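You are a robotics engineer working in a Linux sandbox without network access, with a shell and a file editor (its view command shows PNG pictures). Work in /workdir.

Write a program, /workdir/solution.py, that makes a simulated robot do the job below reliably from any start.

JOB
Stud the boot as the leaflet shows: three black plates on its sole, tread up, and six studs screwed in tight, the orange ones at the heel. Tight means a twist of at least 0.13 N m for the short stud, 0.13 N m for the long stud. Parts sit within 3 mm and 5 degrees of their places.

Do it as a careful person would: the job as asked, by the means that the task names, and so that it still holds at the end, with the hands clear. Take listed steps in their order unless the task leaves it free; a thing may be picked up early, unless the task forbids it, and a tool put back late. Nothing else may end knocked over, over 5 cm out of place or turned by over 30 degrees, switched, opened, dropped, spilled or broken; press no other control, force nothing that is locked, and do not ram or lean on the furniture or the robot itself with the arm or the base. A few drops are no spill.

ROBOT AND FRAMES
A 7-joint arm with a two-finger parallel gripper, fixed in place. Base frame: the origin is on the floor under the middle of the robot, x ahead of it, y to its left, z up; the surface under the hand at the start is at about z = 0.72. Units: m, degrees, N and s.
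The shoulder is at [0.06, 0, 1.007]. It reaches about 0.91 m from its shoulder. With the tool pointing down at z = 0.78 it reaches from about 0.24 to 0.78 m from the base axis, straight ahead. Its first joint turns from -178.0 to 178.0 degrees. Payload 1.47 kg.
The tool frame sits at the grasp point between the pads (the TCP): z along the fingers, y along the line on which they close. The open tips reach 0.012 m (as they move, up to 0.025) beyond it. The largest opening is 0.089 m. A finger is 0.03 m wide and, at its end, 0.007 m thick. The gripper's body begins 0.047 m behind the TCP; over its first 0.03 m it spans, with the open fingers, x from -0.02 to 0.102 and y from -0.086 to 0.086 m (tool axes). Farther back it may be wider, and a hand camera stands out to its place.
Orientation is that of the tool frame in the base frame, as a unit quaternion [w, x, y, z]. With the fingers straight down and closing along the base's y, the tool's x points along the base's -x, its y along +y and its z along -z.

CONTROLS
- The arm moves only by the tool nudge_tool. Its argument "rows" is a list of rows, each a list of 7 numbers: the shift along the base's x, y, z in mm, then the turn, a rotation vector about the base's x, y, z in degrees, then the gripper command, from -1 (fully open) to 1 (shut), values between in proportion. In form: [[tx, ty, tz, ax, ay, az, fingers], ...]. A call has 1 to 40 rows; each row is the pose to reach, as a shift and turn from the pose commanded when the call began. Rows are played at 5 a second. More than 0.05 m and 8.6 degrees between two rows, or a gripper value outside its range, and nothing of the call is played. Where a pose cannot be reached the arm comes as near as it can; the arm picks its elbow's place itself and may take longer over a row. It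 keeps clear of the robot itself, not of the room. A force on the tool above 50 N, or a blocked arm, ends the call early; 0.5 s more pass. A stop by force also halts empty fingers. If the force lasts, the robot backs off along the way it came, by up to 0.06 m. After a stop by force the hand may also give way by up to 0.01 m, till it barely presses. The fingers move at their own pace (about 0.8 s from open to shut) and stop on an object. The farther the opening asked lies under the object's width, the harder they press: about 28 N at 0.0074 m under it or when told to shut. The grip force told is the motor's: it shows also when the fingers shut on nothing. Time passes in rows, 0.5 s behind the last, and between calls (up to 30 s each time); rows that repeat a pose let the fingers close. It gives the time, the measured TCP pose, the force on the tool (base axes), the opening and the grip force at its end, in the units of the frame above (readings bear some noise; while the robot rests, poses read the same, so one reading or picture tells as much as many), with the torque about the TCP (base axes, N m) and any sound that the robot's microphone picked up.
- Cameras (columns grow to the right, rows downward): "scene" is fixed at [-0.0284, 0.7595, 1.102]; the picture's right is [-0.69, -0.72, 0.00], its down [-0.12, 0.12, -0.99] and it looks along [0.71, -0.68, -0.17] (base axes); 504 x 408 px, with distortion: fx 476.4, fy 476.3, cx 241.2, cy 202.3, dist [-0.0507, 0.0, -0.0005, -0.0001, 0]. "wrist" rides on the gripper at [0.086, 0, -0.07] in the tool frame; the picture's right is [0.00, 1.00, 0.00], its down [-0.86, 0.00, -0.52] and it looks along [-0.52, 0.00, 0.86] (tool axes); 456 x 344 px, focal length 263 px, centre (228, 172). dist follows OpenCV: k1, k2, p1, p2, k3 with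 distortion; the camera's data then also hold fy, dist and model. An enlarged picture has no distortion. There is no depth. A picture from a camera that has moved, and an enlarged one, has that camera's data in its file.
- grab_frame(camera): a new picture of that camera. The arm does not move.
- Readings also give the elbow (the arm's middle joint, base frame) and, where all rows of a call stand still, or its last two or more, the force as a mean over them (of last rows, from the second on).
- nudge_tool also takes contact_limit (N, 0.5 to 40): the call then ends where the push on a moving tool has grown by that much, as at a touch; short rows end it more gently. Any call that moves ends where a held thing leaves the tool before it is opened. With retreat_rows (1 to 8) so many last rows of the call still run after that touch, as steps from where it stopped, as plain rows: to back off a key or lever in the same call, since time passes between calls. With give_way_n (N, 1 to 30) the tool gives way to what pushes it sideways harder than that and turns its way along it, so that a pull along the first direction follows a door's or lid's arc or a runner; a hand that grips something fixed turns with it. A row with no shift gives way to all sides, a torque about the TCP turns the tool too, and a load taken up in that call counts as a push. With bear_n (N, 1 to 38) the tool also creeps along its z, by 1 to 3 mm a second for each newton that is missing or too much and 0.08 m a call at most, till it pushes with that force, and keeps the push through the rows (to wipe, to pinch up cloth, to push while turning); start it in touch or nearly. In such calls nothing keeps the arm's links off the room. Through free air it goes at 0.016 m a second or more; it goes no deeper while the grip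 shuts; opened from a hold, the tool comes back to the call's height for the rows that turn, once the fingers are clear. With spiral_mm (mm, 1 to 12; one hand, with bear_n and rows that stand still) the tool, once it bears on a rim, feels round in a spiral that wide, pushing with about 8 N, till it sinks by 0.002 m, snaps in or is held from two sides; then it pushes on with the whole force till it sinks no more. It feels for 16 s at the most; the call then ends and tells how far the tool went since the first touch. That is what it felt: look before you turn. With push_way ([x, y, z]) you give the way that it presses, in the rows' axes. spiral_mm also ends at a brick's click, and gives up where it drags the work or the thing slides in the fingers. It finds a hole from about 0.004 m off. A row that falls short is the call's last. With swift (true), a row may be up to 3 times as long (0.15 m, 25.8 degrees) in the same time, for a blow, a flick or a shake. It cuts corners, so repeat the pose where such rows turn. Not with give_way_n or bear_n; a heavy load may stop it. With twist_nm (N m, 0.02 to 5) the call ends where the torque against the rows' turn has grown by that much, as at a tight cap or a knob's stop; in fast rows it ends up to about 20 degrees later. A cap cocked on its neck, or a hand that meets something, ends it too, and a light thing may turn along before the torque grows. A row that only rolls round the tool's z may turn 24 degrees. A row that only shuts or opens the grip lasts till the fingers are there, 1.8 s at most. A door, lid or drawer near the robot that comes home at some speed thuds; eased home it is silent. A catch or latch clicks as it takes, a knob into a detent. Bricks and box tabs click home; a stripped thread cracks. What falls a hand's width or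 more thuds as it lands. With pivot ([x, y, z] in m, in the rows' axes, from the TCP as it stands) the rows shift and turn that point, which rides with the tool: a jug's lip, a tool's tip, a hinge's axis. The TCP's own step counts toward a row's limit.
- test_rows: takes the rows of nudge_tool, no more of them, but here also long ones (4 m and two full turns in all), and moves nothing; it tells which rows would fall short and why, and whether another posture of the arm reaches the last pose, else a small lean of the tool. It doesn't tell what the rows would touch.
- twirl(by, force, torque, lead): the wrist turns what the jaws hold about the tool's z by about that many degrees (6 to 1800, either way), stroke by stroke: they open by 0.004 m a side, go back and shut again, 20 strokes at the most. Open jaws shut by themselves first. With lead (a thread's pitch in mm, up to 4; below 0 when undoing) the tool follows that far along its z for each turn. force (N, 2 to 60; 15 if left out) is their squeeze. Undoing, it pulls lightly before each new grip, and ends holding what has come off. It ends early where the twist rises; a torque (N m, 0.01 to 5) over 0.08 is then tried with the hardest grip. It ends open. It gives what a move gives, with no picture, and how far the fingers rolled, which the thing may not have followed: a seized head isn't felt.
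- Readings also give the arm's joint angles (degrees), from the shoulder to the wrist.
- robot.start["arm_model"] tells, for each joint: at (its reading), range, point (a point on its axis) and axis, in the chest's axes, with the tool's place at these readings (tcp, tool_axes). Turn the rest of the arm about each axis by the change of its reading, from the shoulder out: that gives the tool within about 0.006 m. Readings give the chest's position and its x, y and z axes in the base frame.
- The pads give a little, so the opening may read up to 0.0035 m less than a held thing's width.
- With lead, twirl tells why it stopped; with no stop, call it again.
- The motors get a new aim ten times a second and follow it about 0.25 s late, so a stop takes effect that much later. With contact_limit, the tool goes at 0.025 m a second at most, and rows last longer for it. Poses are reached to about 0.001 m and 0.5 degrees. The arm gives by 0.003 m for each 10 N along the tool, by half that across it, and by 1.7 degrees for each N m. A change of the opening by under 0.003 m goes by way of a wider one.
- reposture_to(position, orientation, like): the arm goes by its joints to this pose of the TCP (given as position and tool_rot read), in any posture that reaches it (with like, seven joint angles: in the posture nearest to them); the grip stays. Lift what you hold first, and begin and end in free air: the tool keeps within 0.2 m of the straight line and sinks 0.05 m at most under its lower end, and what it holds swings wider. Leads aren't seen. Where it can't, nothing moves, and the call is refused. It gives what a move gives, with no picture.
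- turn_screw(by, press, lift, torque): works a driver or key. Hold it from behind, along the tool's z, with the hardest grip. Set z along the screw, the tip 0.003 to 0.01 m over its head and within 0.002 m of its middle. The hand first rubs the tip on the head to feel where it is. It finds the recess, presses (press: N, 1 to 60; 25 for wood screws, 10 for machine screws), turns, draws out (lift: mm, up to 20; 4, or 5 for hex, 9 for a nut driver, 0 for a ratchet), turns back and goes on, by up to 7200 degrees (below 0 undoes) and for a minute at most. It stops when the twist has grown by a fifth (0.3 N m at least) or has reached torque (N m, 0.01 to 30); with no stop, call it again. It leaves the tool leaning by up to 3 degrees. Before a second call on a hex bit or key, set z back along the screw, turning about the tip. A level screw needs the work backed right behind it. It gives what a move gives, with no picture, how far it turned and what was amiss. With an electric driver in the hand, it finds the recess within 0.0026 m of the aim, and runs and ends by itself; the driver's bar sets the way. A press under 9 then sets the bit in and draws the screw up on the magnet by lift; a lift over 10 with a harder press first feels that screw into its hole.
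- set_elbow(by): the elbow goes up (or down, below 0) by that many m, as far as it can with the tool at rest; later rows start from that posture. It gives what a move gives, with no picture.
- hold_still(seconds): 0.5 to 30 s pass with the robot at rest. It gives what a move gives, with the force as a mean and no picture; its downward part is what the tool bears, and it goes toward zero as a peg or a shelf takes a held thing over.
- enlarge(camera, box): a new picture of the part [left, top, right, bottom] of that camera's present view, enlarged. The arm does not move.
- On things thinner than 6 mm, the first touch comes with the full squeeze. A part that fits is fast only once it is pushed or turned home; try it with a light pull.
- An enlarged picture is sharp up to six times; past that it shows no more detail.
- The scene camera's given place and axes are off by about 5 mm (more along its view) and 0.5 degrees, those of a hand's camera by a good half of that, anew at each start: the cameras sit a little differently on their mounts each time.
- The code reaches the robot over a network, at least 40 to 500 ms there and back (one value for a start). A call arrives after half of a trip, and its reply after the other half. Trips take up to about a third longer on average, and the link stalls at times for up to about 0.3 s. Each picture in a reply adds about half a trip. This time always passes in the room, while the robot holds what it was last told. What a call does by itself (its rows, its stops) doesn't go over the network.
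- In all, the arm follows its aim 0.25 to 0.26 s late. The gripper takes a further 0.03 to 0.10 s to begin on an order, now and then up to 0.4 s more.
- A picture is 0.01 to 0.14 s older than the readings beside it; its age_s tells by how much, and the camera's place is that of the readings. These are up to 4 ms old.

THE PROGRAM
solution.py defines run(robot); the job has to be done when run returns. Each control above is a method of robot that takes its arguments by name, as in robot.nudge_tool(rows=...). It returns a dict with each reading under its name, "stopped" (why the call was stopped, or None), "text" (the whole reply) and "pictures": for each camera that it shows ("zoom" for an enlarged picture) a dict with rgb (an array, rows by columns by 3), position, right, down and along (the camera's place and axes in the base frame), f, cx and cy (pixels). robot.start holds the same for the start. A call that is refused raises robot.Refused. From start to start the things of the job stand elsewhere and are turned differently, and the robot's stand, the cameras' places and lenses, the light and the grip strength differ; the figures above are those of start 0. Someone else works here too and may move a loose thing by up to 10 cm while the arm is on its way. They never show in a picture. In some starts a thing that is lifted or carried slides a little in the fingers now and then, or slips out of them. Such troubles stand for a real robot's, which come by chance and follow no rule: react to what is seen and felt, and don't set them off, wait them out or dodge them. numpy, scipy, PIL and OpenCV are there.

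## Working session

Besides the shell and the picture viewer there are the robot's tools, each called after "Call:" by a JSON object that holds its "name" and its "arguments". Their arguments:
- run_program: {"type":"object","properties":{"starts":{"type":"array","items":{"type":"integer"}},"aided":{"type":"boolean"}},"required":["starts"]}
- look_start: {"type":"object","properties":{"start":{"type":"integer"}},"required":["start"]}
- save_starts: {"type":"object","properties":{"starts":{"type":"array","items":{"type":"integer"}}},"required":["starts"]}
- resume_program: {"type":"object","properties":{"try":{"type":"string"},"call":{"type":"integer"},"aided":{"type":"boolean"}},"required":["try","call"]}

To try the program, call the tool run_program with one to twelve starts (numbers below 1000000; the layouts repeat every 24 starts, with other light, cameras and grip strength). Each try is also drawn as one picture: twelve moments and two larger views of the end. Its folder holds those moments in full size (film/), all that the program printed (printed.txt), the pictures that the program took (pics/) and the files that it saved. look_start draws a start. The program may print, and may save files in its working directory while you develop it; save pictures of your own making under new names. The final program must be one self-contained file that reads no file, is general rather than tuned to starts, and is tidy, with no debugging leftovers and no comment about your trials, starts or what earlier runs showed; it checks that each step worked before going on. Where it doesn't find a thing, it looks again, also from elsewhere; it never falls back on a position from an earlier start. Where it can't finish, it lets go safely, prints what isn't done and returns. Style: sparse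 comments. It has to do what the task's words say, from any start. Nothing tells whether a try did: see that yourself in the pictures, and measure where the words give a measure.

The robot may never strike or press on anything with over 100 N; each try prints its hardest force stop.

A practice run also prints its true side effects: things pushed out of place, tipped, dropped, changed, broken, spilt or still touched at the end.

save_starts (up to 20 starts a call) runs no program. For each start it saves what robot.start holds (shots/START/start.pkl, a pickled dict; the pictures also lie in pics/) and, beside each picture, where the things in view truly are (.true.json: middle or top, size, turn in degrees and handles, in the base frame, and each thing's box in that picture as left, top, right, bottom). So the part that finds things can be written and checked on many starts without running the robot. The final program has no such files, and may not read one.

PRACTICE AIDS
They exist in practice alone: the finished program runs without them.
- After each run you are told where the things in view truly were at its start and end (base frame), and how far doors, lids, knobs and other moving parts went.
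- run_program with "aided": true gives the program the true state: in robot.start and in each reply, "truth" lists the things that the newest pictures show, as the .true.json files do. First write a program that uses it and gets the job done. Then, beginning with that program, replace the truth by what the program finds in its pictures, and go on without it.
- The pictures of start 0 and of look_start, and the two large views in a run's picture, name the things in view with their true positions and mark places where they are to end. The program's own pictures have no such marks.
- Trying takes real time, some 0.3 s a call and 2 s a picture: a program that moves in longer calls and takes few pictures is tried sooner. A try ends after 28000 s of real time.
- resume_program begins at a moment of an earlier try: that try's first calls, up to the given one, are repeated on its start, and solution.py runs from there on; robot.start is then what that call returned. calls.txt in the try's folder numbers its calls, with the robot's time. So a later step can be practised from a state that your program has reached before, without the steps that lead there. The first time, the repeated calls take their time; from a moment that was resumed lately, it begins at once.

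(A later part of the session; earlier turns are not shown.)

```bash
cd /workdir && wc -l src/*.py && cat src/a_common.py src/b_view.py
```

```text
  128 src/a_common.py
  156 src/b_view.py
  129 src/c_shapes.py
   91 src/d_fit.py
  146 src/e_station.py
  156 src/f_plan.py
  180 src/g_grips.py
   84 src/h_arm.py
  377 src/i_job.py
   10 src/z_dev.py
 1457 total
"""Studs the boot: heel, ball and toe plate, then the long and the short studs."""
import itertools
from dataclasses import dataclass

import cv2
import numpy as np
from scipy.ndimage import median_filter
from scipy.optimize import least_squares
from scipy.spatial.transform import Rotation

MM = 0.001
X, Y, Z = np.eye(3)
FULL_OPEN = 0.089

# The workstation in the boot's frame: y toward the heel, z up from the table.
TABLE_Z = 0.72
MAT, RISER, BLOCK_TOP, SOLE, PLATE_TOP, RING = 0.011, 0.021, 0.023, 0.177, 0.185, 0.1839
BOARD = np.array([0.145, 0.34])
HOLES = np.array([[x, y, BLOCK_TOP] for x in (-0.05, 0.012, 0.074) for y in (-0.272, -0.21)])
SOCKETS = np.array([[mid + side * half, y, RING] for mid, half, y in (
    (-0.0002, 0.0215, 0.1022), (-0.0002, 0.02405, -0.0181), (-0.0026, 0.028, -0.0685)) for side in (-1, 1)])

SHANK, SHANK_R, HEX_HEIGHT, HEX_FLAT = 0.006, 0.003, 0.009, 0.0085


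class Failed(Exception):
    """A step that did not work."""


def unit(v):
    v = np.asarray(v, float)
    return v / np.maximum(np.linalg.norm(v, axis=-1, keepdims=True), 1e-12)


def turn(degrees):
    return Rotation.from_rotvec(np.array(degrees, float), degrees=True).as_matrix()


def turn_of(R):
    return Rotation.from_matrix(np.array(R)).as_rotvec(degrees=True)


def heading(degrees):
    a = np.radians(degrees)
    return np.stack([np.cos(a), np.sin(a), 0 * a], -1)


def bearing(v):
    return np.degrees(np.arctan2(v[..., 1], v[..., 0]))


def angle(a, b):
    return np.degrees(np.arccos(np.clip(unit(a) @ unit(b), -1, 1)))


def wrap(degrees):
    return (degrees + 180) % 360 - 180


def hand(yaw, lean=0.0):
    """Tool axes: the camera's side faces `yaw`, and the fingers lean that way from straight down."""
    return turn(np.multiply.outer(yaw, Z)) @ turn(np.multiply.outer(lean, -Y)) @ np.diag([1.0, -1.0, -1.0])


@dataclass(eq=False)
class Pose:
    """A position and axes, or a stack of them."""

    p: np.ndarray
    R: np.ndarray

    def __matmul__(self, other):
        if isinstance(other, Pose):
            return Pose(self @ other.p, self.R @ other.R)
        return self.p + (self.R @ np.asarray(other)[..., None])[..., 0]

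    def __getitem__(self, index):
        return Pose(self.p[index], self.R[index])

    def inv(self):
        back = np.swapaxes(self.R, -1, -2)
        return Pose(-(back @ self.p[..., None])[..., 0], back)

    def shifted(self, by):
        p = self.p + by
        return Pose(p, np.broadcast_to(self.R, p.shape + (3,)))

    def turned(self, degrees, about=None):
        Q, about = turn(degrees), self.p if about is None else about
        return Pose(about + Q @ (self.p - about), Q @ self.R)

    def gap(self, other):
        """Distance and angle to another pose."""
        return np.linalg.norm(other.p - self.p), np.linalg.norm(turn_of(other.R @ self.R.T))


def stacked(poses):
    return Pose(np.array([pose.p for pose in poses]), np.array([pose.R for pose in poses]))


def tip_reach(width):
    """How far the fingertips stand beyond the TCP at this opening."""
    return np.sqrt(0.055 ** 2 - (width / 2 - 0.009035) ** 2) - 0.03004


def hand_boxes(width, play=0.0):
    """The hand as boxes (low, high corner) in the tool frame, fingertips first. Fingers sweep `play` outward."""
    y, tip = width / 2 + play, tip_reach(width)
    paired = [((-0.016, width / 2, tip - 0.041), (0.016, y + 0.007, tip)),
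              ((-0.009, y + 0.007, tip - 0.042), (0.009, y + 0.013, tip - 0.009)),
              ((-0.015, y + 0.003, tip - 0.066), (0.015, y + 0.021, tip - 0.040)),
              ((-0.007, y + 0.015, tip - 0.072), (0.007, y + 0.034, tip - 0.050)),
              ((-0.007, 0.045, -0.085), (0.007, 0.057 + 0.67 * y, tip - 0.062))]
    boxes = [box for lo, hi in paired
             for box in ((lo, hi), ((lo[0], -hi[1], lo[2]), (hi[0], -lo[1], hi[2])))]
    boxes += [((-0.026, -0.051, -0.08), (0.026, 0.051, -0.047)),
              ((-0.037, -0.051, -0.16), (0.037, 0.051, -0.08)),
              ((-0.045, -0.048, -0.29), (0.045, 0.048, -0.16)),
              ((-0.059, -0.018, -0.122), (-0.034, 0.018, -0.083)),
              ((0.072, -0.017, -0.104), (0.11, 0.017, -0.066)),
              ((0.035, -0.006, -0.13), (0.075, 0.006, -0.092))]
    return np.array(boxes)


def corners(box):
    return np.array(list(itertools.product(*np.transpose(box))))


class View:
    """A picture of the wrist camera. `mount` is the camera's error: shift (m) and turn (degrees)."""

    def __init__(self, picture, tool, width, mount):
        self.rgb = picture["rgb"].astype(np.float32)
        self.size = np.array(self.rgb.shape[1::-1])
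        self.f, self.centre = picture["f"], np.array([picture["cx"], picture["cy"]]) - 0.5
        u, _, v = np.linalg.svd(np.stack([picture[k] for k in ("right", "down", "along")], 1))
        self.told, self.tool = Pose(np.array(picture["position"]), u @ v), tool
        self.correct(mount)
        self.hidden = np.zeros(self.rgb.shape[:2], np.uint8)
        self.hide(tool, hand_boxes(width)[:8])
        self.field = None

    def correct(self, mount):
        self.camera = self.told @ Pose(mount[:3], turn(mount[3:]))

    def hide(self, frame, boxes):
        for box in boxes:
            outline = cv2.convexHull(self.pixel(frame @ corners(box)).round().astype(np.int32))
            cv2.fillConvexPoly(self.hidden, outline, 1)

    def pixel(self, points):
        d = (np.asarray(points) - self.camera.p) @ self.camera.R
        return self.centre + self.f * d[..., :2] / np.maximum(d[..., 2:], 0.01)

    def on_level(self, pixels, z):
        xy = (np.asarray(pixels, float) - self.centre) / self.f
        ray = np.concatenate([xy, np.ones_like(xy[..., :1])], -1) @ self.camera.R.T
        return self.camera.p + ray * (z - self.camera.p[2]) / ray[..., 2:]

    def scale(self, point):
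        """Pixels per metre at a point."""
        return self.f / ((point - self.camera.p) @ self.camera.R[:, 2])

    def sample(self, image, pixels):
        flat = np.asarray(pixels, np.float32).reshape(-1, pixels.shape[-2], 2)
        out = cv2.remap(image, flat, None, cv2.INTER_LINEAR, borderMode=cv2.BORDER_REPLICATE)
        return out.reshape(pixels.shape[:-1] + image.shape[2:])

    def shows(self, pixels):
        inside = ((pixels > 1) & (pixels < self.size - 2)).all(-1)
        u, v = np.moveaxis(np.clip(pixels, 0, self.size - 1).astype(int), -1, 0)
        return inside & (self.hidden[v, u] == 0)

    def plan(self, middle, half, step, axes=np.eye(3)):
        """The level through `middle` seen from straight above: colours, points and where it shows."""
        xs, ys = (np.arange(-round(h / step), round(h / step) + 1) * step for h in np.broadcast_to(half, 2))
        points = middle + np.stack(np.meshgrid(xs, ys, [0.0], indexing="ij"), -1)[:, :, 0] @ axes.T
        pixels = self.pixel(points)
        return self.sample(self.rgb, pixels), points, self.shows(pixels)

    def edges(self):
        """Edge direction as a doubled angle; its length nears 1 at a crisp edge and stays low in soft shadows."""
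        if self.field is None:
            image = cv2.GaussianBlur(np.log(self.rgb + 25), (0, 0), 0.8)
            gx, gy = (cv2.Sobel(image, cv2.CV_32F, *d, scale=1 / 8) for d in ((1, 0), (0, 1)))
            xx, yy, xy = (gx * gx).mean(2), (gy * gy).mean(2), (gx * gy).mean(2)
            power = xx + yy + 1e-12
            smooth = (gx * cv2.GaussianBlur(gx, (0, 0), 2.0) + gy * cv2.GaussianBlur(gy, (0, 0), 2.0)).mean(2)
            crisp = np.clip(2.2 * (1 - smooth / power), 0, 1)
            floor = max(6 * np.median(power), 1e-4)
            self.field = np.dstack([xx - yy, 2 * xy]) * (crisp / (power + floor))[..., None]
        return self.field


def blueness(rgb):
    return (rgb[..., 2] - rgb[..., 0]) / (rgb[..., 2] + rgb[..., 0] + 10)


def find_board(view):
    """The blue board's pose (either end may be the heel's) and whether all of it shows."""
    below = np.append(view.camera.p[:2], TABLE_Z + MAT)
    rgb, points, shows = view.plan(below, 0.7, 0.003)
    mask = cv2.morphologyEx(((blueness(rgb) > 0.02) & shows).astype(np.uint8), cv2.MORPH_OPEN, np.ones((3, 3)))
    count, labels, stats, _ = cv2.connectedComponentsWithStats(mask)
    best = None
    for k in np.nonzero(stats[1:, 4] * 0.003 ** 2 > 0.02)[0] + 1:
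        middle, sides, yaw = cv2.minAreaRect(points[labels == k][:, :2].astype(np.float32))
        misfit = np.abs(np.sort(sides) - 2 * BOARD + 0.008).max()
        if best is None or misfit < best[0]:
            best = misfit, Pose(np.append(middle, TABLE_Z), turn((yaw + 90 * (sides[0] > sides[1])) * Z))
    return (None, False) if best is None else (best[1], best[0] < 0.025)


def ring_match(view, middle, half, step):
    """How well each point of a level matches the brass rim of a socket."""
    pad = round(0.008 / step)
    rgb, points, shows = view.plan(middle, np.add(half, pad * step), step)
    hue = (rgb[..., 1] - rgb[..., 2]) / (np.abs(rgb[..., 0] - rgb[..., 2]) + 10)
    brown = blueness(rgb) < -0.3
    hue = np.clip(hue - np.median(hue[brown] if brown.any() else hue), 0, 0.14) * (blueness(rgb) < -0.15)
    radius = np.hypot(*np.mgrid[-pad:pad + 1, -pad:pad + 1]) * step
    rim = np.clip((0.0058 - radius) / 0.0004 + 0.5, 0, 1) * np.clip((radius - 0.0032) / 0.0004 + 0.5, 0, 1)
    match = cv2.matchTemplate(hue.astype(np.float32), rim.astype(np.float32), cv2.TM_CCOEFF_NORMED)
    whole = cv2.erode(shows.astype(np.uint8), (radius < 0.007).astype(np.uint8))[pad:-pad, pad:-pad]
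    return np.nan_to_num(match) * whole, points[pad:-pad, pad:-pad]


def find_ring(view, near, within=0.008):
    """The middle of a socket's rim on the level of `near`, or None."""
    step = 0.0002
    match, points = ring_match(view, near, within, step)
    i, j = np.unravel_index(match.argmax(), match.shape)
    if match[i, j] < 0.55 or not (0 < i < len(match) - 1 and 0 < j < len(match) - 1):
        return None
    lines = match[i - 1:i + 2, j], match[i, j - 1:j + 2]
    if min(map(min, lines)) <= 0:
        return None
    return points[i, j] + step * np.array([(a - c) / (2 * (a + c - 2 * b) - 1e-9) for a, b, c in lines] + [0])


def find_boot(view, board):
    """The boot's frame from the pattern of its sockets, or None."""
    step = 0.0005
    match, points = ring_match(view, board.p + RING * Z, 0.15, step)
    match = cv2.dilate(match, np.ones((5, 5)))
    shifts = np.stack(np.mgrid[-60:61, -60:61], -1).reshape(-1, 1, 2)
    best = 0.45, None
    for yaw in np.add.outer([0, 180], np.arange(-5, 5.1, 0.5)).ravel():
        R = turn(yaw * Z) @ board.R
        cells = shifts + np.round((SOCKETS @ R.T)[:, :2] / step).astype(int) + len(match) // 2
        score = match[cells[..., 0], cells[..., 1]].mean(1)
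        if score.max() > best[0]:
            best = score.max(), Pose(board.p + np.append(shifts[score.argmax(), 0] * step, 0), R)
    return best[1]


def calibrate(views, boot):
    """Fits the camera's mounting error and the boot's frame to the sockets in several views."""
    sightings = []
    for view in views:
        rings = [(k, find_ring(view, socket, 0.009)) for k, socket in enumerate(boot @ SOCKETS)]
        rings = [(k, view.pixel(ring)) for k, ring in rings if ring is not None]
        if len(rings) >= 3:
            sightings.append((view, *map(np.array, zip(*rings))))
    if len(sightings) < 4:
        raise Failed("the sockets show in too few views")

    def frame(x):
        return Pose(boot.p + x[6:9] * MM, turn(x[9] * Z) @ boot.R)

    def residuals(x):
        out = [x[:3] / 3, x[3:6] / 0.3, x[10:] / 0.1]
        for (view, which, pixels), wobble in zip(sightings, x[10:].reshape(-1, 3)):
            view.correct(np.r_[(x[:3] + wobble) * MM, x[3:6]])
            error = view.pixel(frame(x) @ SOCKETS[which]) - pixels
            out.append(error.ravel() / view.scale(frame(x) @ (RING * Z)) / 0.0001)
        return np.concatenate(out)

    fit = least_squares(residuals, np.zeros(10 + 3 * len(sightings)), loss="soft_l1", f_scale=2)
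    if np.median(np.abs(fit.fun[6:])) > 3:
        raise Failed("the views of the sockets do not agree")
    return np.r_[fit.x[:3] * MM, fit.x[3:6]], frame(fit.x)
```

```bash
cd /workdir && cat src/c_shapes.py src/d_fit.py src/e_station.py
```

```text
def circle(radius, z, middle=(0.0, 0.0), span=(0, 360), spacing=0.0012):
    """Points on an arc about the z axis, and the steps between them."""
    n = max(3, round(radius * np.radians(span[1] - span[0]) / spacing))
    a = np.radians(span[0] + (np.arange(n) + 0.5) / n * (span[1] - span[0]))
    points = np.stack([middle[0] + radius * np.cos(a), middle[1] + radius * np.sin(a), np.full(n, z)], 1)
    return points, np.stack([-np.sin(a), np.cos(a), 0 * a], 1) * radius * (a[1] - a[0])


def line(start, end, spacing=0.0012):
    along = np.subtract(end, start)
    n = max(2, round(np.linalg.norm(along) / spacing))
    return start + np.outer((np.arange(n) + 0.5) / n, along), np.tile(along / n, (n, 1))


def joined(curves):
    return tuple(np.concatenate(part) for part in zip(*curves))


class Shape:
    """A part's model. Subclasses give its edges, its solid and the ways it can rest."""

    DEPTHS = np.array([0.8, 1.6, 2.6, 4, 6, 8.5, 11.5, 15, 19]) * MM

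    def outline(self, view, pose):
        """The edges that a camera sees: points (own frame), pixels, normals in the picture, lengths (m)."""
        eye = pose.inv() @ view.camera.p
        points, steps = self.edges(eye)
        behind = self.solid(points[:, None] + unit(eye - points)[:, None] * self.DEPTHS[:, None]).any(1)
        points, steps = points[~behind], steps[~behind]
        pixels = view.pixel(pose @ points)
        along = view.pixel(pose @ (points + steps)) - pixels
        return points, pixels, unit(along[:, ::-1] * [-1, 1]), np.linalg.norm(along, axis=1) / view.scale(pose.p)

    def resting(self, xy, R, level):
        """The pose with these axes whose middle is over xy and whose lowest point is on a level."""
        shift = np.append(np.asarray(xy)[:2] - (R @ self.middle)[:2], level - (self.hull @ R[2]).min())
        return Pose(shift, R)

    def twins(self, pose):
        """The poses in which the part looks the same."""
        return [Pose(pose.p, pose.R @ turn(a * Z)) for a in range(0, 360, self.symmetry)]

    def like(self, pose, other):
        return min(self.twins(pose), key=lambda twin: twin.gap(other)[1])


class Stud(Shape):
    """Origin in the middle of the hexagon's underside, z toward the dome, x across flats."""

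    symmetry = 60

    def __init__(self, name, top, tip_radius, orange, lying, tilts):
        self.name, self.top, self.orange, self.lying, self.tilts = name, top, orange, lying, (0, lying, *tilts, 180)
        self.middle = np.array([0, 0, (top - SHANK) / 2])
        self.cones = ((-SHANK + 0.0005, SHANK_R, 0, SHANK_R), (HEX_HEIGHT, 0.0081, top - 0.0006, tip_radius))
        corner = [HEX_FLAT / np.cos(np.pi / 6) * heading(30 + 60 * k) for k in range(7)]
        sides = [line(a + up * Z, b + up * Z) for a, b in zip(corner, corner[1:]) for up in (0, HEX_HEIGHT)]
        sides += [line(a, a + HEX_HEIGHT * Z) for a in corner[:6]]
        rims = [circle(r, z) for z0, r0, z1, r1 in self.cones for z, r in ((z0, r0), (z1, r1))]
        self.fixed = joined(sides + rims)
        ends = [circle(SHANK_R - 0.0005, -SHANK)[0], circle(tip_radius - 0.001, top)[0]]
        self.hull = np.concatenate([self.fixed[0], *ends, corner, corner + HEX_HEIGHT * Z])
        self.flats = np.array([heading(60 * k) for k in range(3)])

    def edges(self, eye):
        curves = [self.fixed]
        for z0, r0, z1, r1 in self.cones:
            cosine = (r0 + (eye[2] - z0) * (r1 - r0) / (z1 - z0)) / (np.hypot(*eye[:2]) + 1e-9)
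            for side in (-1, 1) if abs(cosine) < 1 else ():
                out = heading(bearing(eye) + side * np.degrees(np.arccos(cosine)))
                curves.append(line(r0 * out + z0 * Z, r1 * out + z1 * Z))
        return joined(curves)

    def solid(self, points, skin=0.0001):
        z, radius = points[..., 2], np.hypot(points[..., 0], points[..., 1])
        inside = (np.abs(points @ self.flats.T).max(-1) < HEX_FLAT - skin) & (z > skin) & (z < HEX_HEIGHT - skin)
        for z0, r0, z1, r1 in self.cones:
            inside |= (z > z0 + skin) & (z < z1 - skin) & (radius < r0 + (z - z0) * (r1 - r0) / (z1 - z0) - skin)
        return inside

    def rests(self):
        """Groups of axes in which the stud can lie: each group is one tilt at all headings."""
        return [[turn(yaw * Z) @ turn(tilt * Y) for yaw in np.arange(0, 360 if 0 < tilt < 180 else 60, 7.5)]
                for tilt in self.tilts]


class Slab(Shape):
    """A flat part with holes. Origin in the middle of its underside; `radii` round its -y and +y corners."""

    lying = 0

    def __init__(self, name, size, radii, holes, hole_radius):
        self.name, self.radii, self.hole_radius = name, radii, hole_radius
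        self.symmetry = 180 if radii[0] == radii[1] else 360
        self.half, self.top = np.array(size[:2]) / 2, size[2]
        self.place = holes.mean(0) * [1, 1, 0]
        self.holes, self.middle = (holes - self.place)[:, :2], self.top / 2 * Z
        (x, y), curves = self.half, []
        for z in (0, self.top):
            for k, sign in enumerate(np.array([[1, 1], [-1, 1], [-1, -1], [1, -1]])):
                radius = radii[int(sign[1] > 0)]
                curves.append(circle(radius, z, sign * (self.half - radius), (90 * k, 90 * k + 90)))
            for side, radius in zip((-1, 1), radii):
                curves.append(line([radius - x, side * y, z], [x - radius, side * y, z], 0.002))
                curves.append(line([side * x, radii[0] - y, z], [side * x, y - radii[1], z], 0.002))
            curves += [circle(hole_radius, z, hole) for hole in self.holes]
        self.fixed = joined(curves)
        self.hull = self.fixed[0]

    def edges(self, eye):
        return self.fixed

    def solid(self, points, skin=0.0001):
        radius = np.where(points[..., 1] > 0, self.radii[1], self.radii[0])
        beyond = np.maximum(np.abs(points[..., :2]) - self.half + radius[..., None], 0)
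        to_hole = np.linalg.norm(points[..., None, :2] - self.holes, axis=-1).min(-1)
        return ((np.linalg.norm(beyond, axis=-1) < radius - skin) & (to_hole > self.hole_radius + skin)
                & (points[..., 2] > skin) & (points[..., 2] < self.top - skin))

    def rests(self):
        return [[turn(yaw * Z) for yaw in np.arange(0, self.symmetry, 4)]]


PLATES = (Slab("heel plate", (0.067, 0.046, 0.008), (0.004, 0.018), SOCKETS[0:2], 0.00685),
          Slab("ball plate", (0.082, 0.038, 0.008), (0.009, 0.009), SOCKETS[2:4], 0.00685),
          Slab("toe plate", (0.092, 0.038, 0.008), (0.009, 0.009), SOCKETS[4:6], 0.00685))
BLOCK = Slab("block", (0.164, 0.101, BLOCK_TOP - MAT), (0.0005, 0.0005), HOLES, 0.00365)
LONG = Stud("long stud", 0.0217, 0.0054, True, 103, ())
SHORT = Stud("short stud", 0.016, 0.006, False, 90, (45, 111))
EDGE_COST = 0.3


def doubled(normals):
    return np.stack([normals[..., 0] ** 2 - normals[..., 1] ** 2, 2 * normals[..., 0] * normals[..., 1]], -1)


def agreement(view, shape, pose):
    """How much of the model's outline (mm) lies on edges, net of a cost for all of it; and the share that does."""
    _, pixels, normals, lengths = shape.outline(view, pose)
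    lengths = lengths * view.shows(pixels) / MM
    across = pixels[:, None] + normals[:, None] * np.array([-1, 0, 1])[:, None] * 0.0002 * view.scale(pose.p)
    match = (view.sample(view.edges(), across) * doubled(normals)[:, None]).sum(-1).max(1)
    return lengths @ (match - EDGE_COST), lengths @ match / max(lengths.sum(), 40)


class Sweep:
    """Scores a model at every shift on a level, from the edges of one picture."""

    BINS = 12

    def __init__(self, view, middle, within, size, step):
        self.view, self.middle, self.step, self.reach = view, middle, step, round(within / step)
        _, points, shows = view.plan(middle, within + size, step)
        field = cv2.GaussianBlur(view.edges(), (0, 0), max(0.5, 0.5 * step * view.scale(middle)))
        field = view.sample(field, view.pixel(points))
        a = np.arange(self.BINS) * 2 * np.pi / self.BINS
        maps = [cv2.dilate(field @ np.float32([c, s]), np.ones((2, 2))) for c, s in zip(np.cos(a), np.sin(a))]
        maps = (np.array(maps) - EDGE_COST / 2) * shows
        self.count = len(shows)
        self.windows = np.lib.stride_tricks.sliding_window_view(maps, (2 * self.reach + 1,) * 2, (1, 2))

    def scores(self, shape, pose):
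        _, pixels, normals, lengths = shape.outline(self.view, pose)
        cells = (self.view.on_level(pixels, self.middle[2]) - self.middle)[:, :2] / self.step
        cells = np.round(cells + 0.5).astype(int) + self.count // 2 - self.reach
        keep = ((cells >= 0) & (cells < self.windows.shape[1])).all(1)
        bins = np.round(np.arctan2(normals[:, 1], normals[:, 0]) / np.pi * self.BINS).astype(int) % self.BINS
        return np.tensordot(lengths[keep].astype(np.float32), self.windows[(bins[keep], *cells[keep].T)], 1)

    def best(self, shape, poses):
        found = []
        for pose in poses:
            scores = self.scores(shape, pose)
            cell = np.unravel_index(scores.argmax(), scores.shape)
            found.append((scores.max(), pose.shifted(np.append(np.subtract(cell, self.reach) * self.step, 0))))
        return sorted(found, key=lambda f: -f[0])


def refine(view, shape, pose, axes, slack):
    """Draws the model onto the picture's edges. `slack` is the doubt in mm and degrees along and about `axes`."""
    start, x, scale = pose, np.zeros(6), view.scale(pose.p)
    for reach in (1.5, 1.0, 0.7, 0.5, 0.4):
        points, pixels, normals, lengths = shape.outline(view, pose)
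        offsets = np.linspace(-1, 1, 25) * max(reach * MM * scale, 1.5)
        across = pixels[:, None] + normals[:, None] * offsets[:, None]
        match = (view.sample(view.edges(), across) * doubled(normals)[:, None]).sum(-1).clip(0)
        pull = match ** 4 * np.exp(-2 * np.linspace(-1, 1, 25) ** 2) + 1e-12
        error = pull @ offsets / pull.sum(1) / scale / MM
        weight = match.max(1) ** 2 * lengths / MM * view.shows(pixels) / (1 + (3 * error / reach) ** 2) / 0.6 ** 2
        world, middle = pose @ points, pose @ shape.middle
        moves = [a * MM + 0 * world for a in axes.T] + [np.radians(np.cross(a, world - middle)) for a in axes.T]
        J = np.stack([((view.pixel(world + m) - pixels) * normals).sum(1) for m in moves], 1) / scale / MM
        prior = 1 / np.square(slack)
        x += np.linalg.solve(J.T * weight @ J + np.diag(prior), J.T @ (weight * error) - prior * x)
        pose = start.turned(axes @ x[3:], start @ shape.middle).shifted(axes @ x[:3] * MM)
    return pose


def find_in_hand(view, shape, expected):
    """The pose of a held part, which may have slid between the pads, or None."""
    axes, middle = view.tool.R, expected @ shape.middle
    across = unit(np.cross(axes[:, 1], middle - view.camera.p))
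    rolls = [expected.R[:, 2] * roll for roll in ((0, -30, -15, 15) if isinstance(shape, Stud) else (0,))]

    def score(pose):
        return agreement(view, shape, pose)[0]

    def best_of(starts, slack):
        starts = sorted(starts, key=score)[-3:]
        return max((refine(view, shape, start, axes, slack) for start in starts), key=score)

    spin = 5 if isinstance(shape, Stud) else 1
    slides = [across * shift * MM for shift in range(-10, 11)]
    steady = best_of([expected.turned(roll).shifted(axes[:, 0] * shift * MM) for roll in rolls for shift in (-1, 0, 1)],
                     [1.5, 0.3, 0.15, 0.7, 1.5, spin])
    slid = best_of([expected.turned(roll).turned(axes[:, 1] * tip, middle).shifted(slide)
                    for roll in rolls for tip in range(-24, 25, 8) for slide in slides], [4, 0.3, 4, 1, 6, spin])
    slid = refine(view, shape, slid, axes, [4, 0.3, 4, 1, 6, spin])
    pose = slid if score(slid) > 1.15 * score(steady) + 3 else steady
    return pose if agreement(view, shape, pose)[1] > 0.5 else None
NEAREST = 0.24


@dataclass(eq=False)
class Sighting:
    shape: Shape
    pose: Pose
    eye: np.ndarray = None

    @property
    def middle(self):
        return self.pose @ self.shape.middle

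    @property
    def tilt(self):
        return angle(self.pose.R[:, 2], Z)


def box_distance(points, boxes):
    """Signed distance from each point to each box."""
    beyond = np.abs(points[..., None, :] - boxes.mean(1)) - np.diff(boxes, axis=1)[:, 0] / 2
    return np.linalg.norm(beyond.clip(0), axis=-1) + beyond.max(-1).clip(max=0)


class Station:
    """What stands on the table, as boxes in the boot's frame."""

    BOOT = np.array([((-0.052, -0.11, 0.025), (0.052, 0.142, SOLE)),
                     ((-0.042, -0.128, 0.115), (0.038, -0.11, SOLE)),
                     ((-0.03, -0.141, 0.125), (0.026, -0.128, SOLE)),
                     ((-0.059, 0.04, 0.025), (0.059, 0.066, SOLE + 0.002))])
    LEAFLET = np.array([((0.15 + 0.4 * z, 0.02, z), (0.4, 0.56, z + 0.04)) for z in np.arange(0, 0.27, 0.04)])
    ROOM = np.array([((-0.4, -1.2, 0), (0.5, -0.465, 0.065)),
                     ((0.34, -1.2, 0), (0.6, 0.6, 1.2)),
                     ((0.17, -1.2, 0.6), (0.6, 0.6, 1.2))])

    def __init__(self, boot):
        self.boot, self.parts = boot, []
        self.block = boot @ Pose(BLOCK.place + MAT * Z, np.eye(3))

    def box_of(self, shape, pose):
        points = (self.boot.inv() @ pose) @ shape.hull
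        return np.array([points.min(0), points.max(0)])

    def floors(self):
        return np.array([((-0.42, -1.2, -0.1), (0.5, 0.6, 0)), ((*-BOARD, 0), (*BOARD, MAT)),
                         self.box_of(BLOCK, self.block), ((-0.06, -0.126, 0), (0.06, 0.13, 0.025))])

    def obstacles(self, but=None):
        parts = [self.box_of(part.shape, part.pose) for part in self.parts if part is not but]
        return np.concatenate([self.floors(), self.BOOT, self.LEAFLET, self.ROOM, np.reshape(parts, (-1, 2, 3))])

    def holes(self):
        return self.block @ np.c_[BLOCK.holes, np.full(6, BLOCK.top)]

    def seat(self, plate):
        return self.boot @ Pose(plate.place + SOLE * Z, np.eye(3))

    def level(self, height):
        return self.boot.p[2] + height

    def bears(self, shape, pose, level):
        """Whether a part with this pose would rest on that level, and not in something or in the air."""
        points = (self.boot.inv() @ pose) @ shape.hull
        if level > self.level(SOLE - 0.01):
            return box_distance(points.mean(0) * [1, 1, 0] + SOLE * Z, self.BOOT).min() < MM
        if isinstance(shape, Stud) and abs(level - self.level(BLOCK_TOP - SHANK)) < MM:
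            return pose.R[2, 2] > 0.95 and np.linalg.norm(self.holes() - pose.p, axis=1).min() < 0.003
        gap = box_distance(points, self.floors()).min()
        return -0.002 < gap < (0.001 if isinstance(shape, Stud) else RISER - MAT + MM)

    def levels(self, shape, near):
        if near[2] > self.level(SOLE - 0.05):
            return self.level(np.array([SOLE, PLATE_TOP]))
        return self.level(np.array([0, MAT, BLOCK_TOP, BLOCK_TOP - SHANK if isinstance(shape, Stud) else RISER]))


def orange_share(view, shape, pose):
    body = shape.hull[shape.hull[:, 2] > 0] * [0.6, 0.6, 0.9]
    pixels = view.pixel(pose @ body)
    red, green, _ = view.sample(view.rgb, pixels).T
    shown = view.shows(pixels)
    return ((red > 1.55 * green + 5) & shown).sum() / max(shown.sum(), 1)


def identify(view, station, shapes, near, within, earlier=None):
    """The part that rests near a point, or None. An earlier sighting helps to tell on which level."""
    size = max(np.linalg.norm(shape.hull - shape.middle, axis=1).max() for shape in shapes)
    sweep = Sweep(view, near, within, 1.3 * size, 0.0005 if size < 0.02 else 0.001)
    guesses = []
    for shape in shapes:
        for group in shape.rests():
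            for score, pose in sweep.best(shape, [Pose(near - R @ shape.middle, R) for R in group])[:2]:
                if not isinstance(shape, Stud) or shape.orange == (orange_share(view, shape, pose) > 0.4):
                    guesses.append((score, shape, pose))
    best = 0, None
    for _, shape, guess in sorted(guesses, key=lambda g: -g[0])[:4]:
        pixel = view.pixel(guess @ shape.middle)
        for level in station.levels(shape, near):
            height = (shape.resting(near, guess.R, level) @ shape.middle)[2]
            pose = shape.resting(view.on_level(pixel, height), guess.R, level)
            pose = refine(view, shape, pose, np.eye(3), [2, 2, 0.1, 0.5, 0.5, 6])
            score, share = agreement(view, shape, pose)
            if share < 0.55 or score < 30 or not station.bears(shape, pose, level):
                continue
            if earlier is not None and earlier.eye is not None:
                off_ray = np.cross(pose @ shape.middle - earlier.eye, unit(earlier.middle - earlier.eye))
                score -= 3 * min(np.linalg.norm(off_ray) / MM, 6)
            if score > best[0]:
                best = score, Sighting(shape, pose, view.camera.p)
    return best[1]


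def peaks(strength, points, apart, least):
    tops = np.argwhere((strength >= cv2.dilate(strength, np.ones((apart, apart)))) & (strength > least))
    return [points[i, j] for i, j in sorted(tops, key=lambda top: -strength[tuple(top)])]


def open_ground(view, station, height):
    """A plan of the table in the boot's axes, and where nothing hides it."""
    view.hide(station.boot, station.BOOT + [[-0.004], [0.004]])
    rgb, points, shows = view.plan(view.on_level(view.centre, station.level(height)), 0.34, 0.002, station.boot.R)
    beyond = np.concatenate([station.LEAFLET[:1], station.ROOM[:2]])
    local = station.boot.inv() @ points
    return rgb, points, shows & (box_distance(local, beyond).min(-1) > 0) & (points[..., 0] > NEAREST)


def stud_spots(view, station):
    """Places that differ from their surroundings on all four sides."""
    rgb, points, shows = open_ground(view, station, MAT + 0.008)
    image = np.log(rgb + 25)
    differences = []
    for axis in (0, 1):
        around = median_filter(image, size=np.roll([11, 1, 1], axis))
        differences += [np.linalg.norm(image - np.roll(around, shift, axis), axis=2) for shift in (-13, 13)]
    odd = np.minimum(np.min(differences, 0), 0.5) * cv2.erode(shows.astype(np.uint8), np.ones((3, 3)))
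    return peaks(cv2.GaussianBlur(odd.astype(np.float32), (0, 0), 2.5) * shows, points, 9, 0.1)


def plate_spots(view, station):
    """Dark places as wide as a plate."""
    rgb, points, shows = open_ground(view, station, RISER + 0.004)
    light = rgb.max(2)
    shows &= box_distance(station.boot.inv() @ points, station.floors()[3:])[..., 0] > 0.006
    dark = (light < 0.6 * np.median(light[shows])) & shows
    return peaks(cv2.GaussianBlur(dark.astype(np.float32), (0, 0), 7) * shows, points, 21, 0.35)
```

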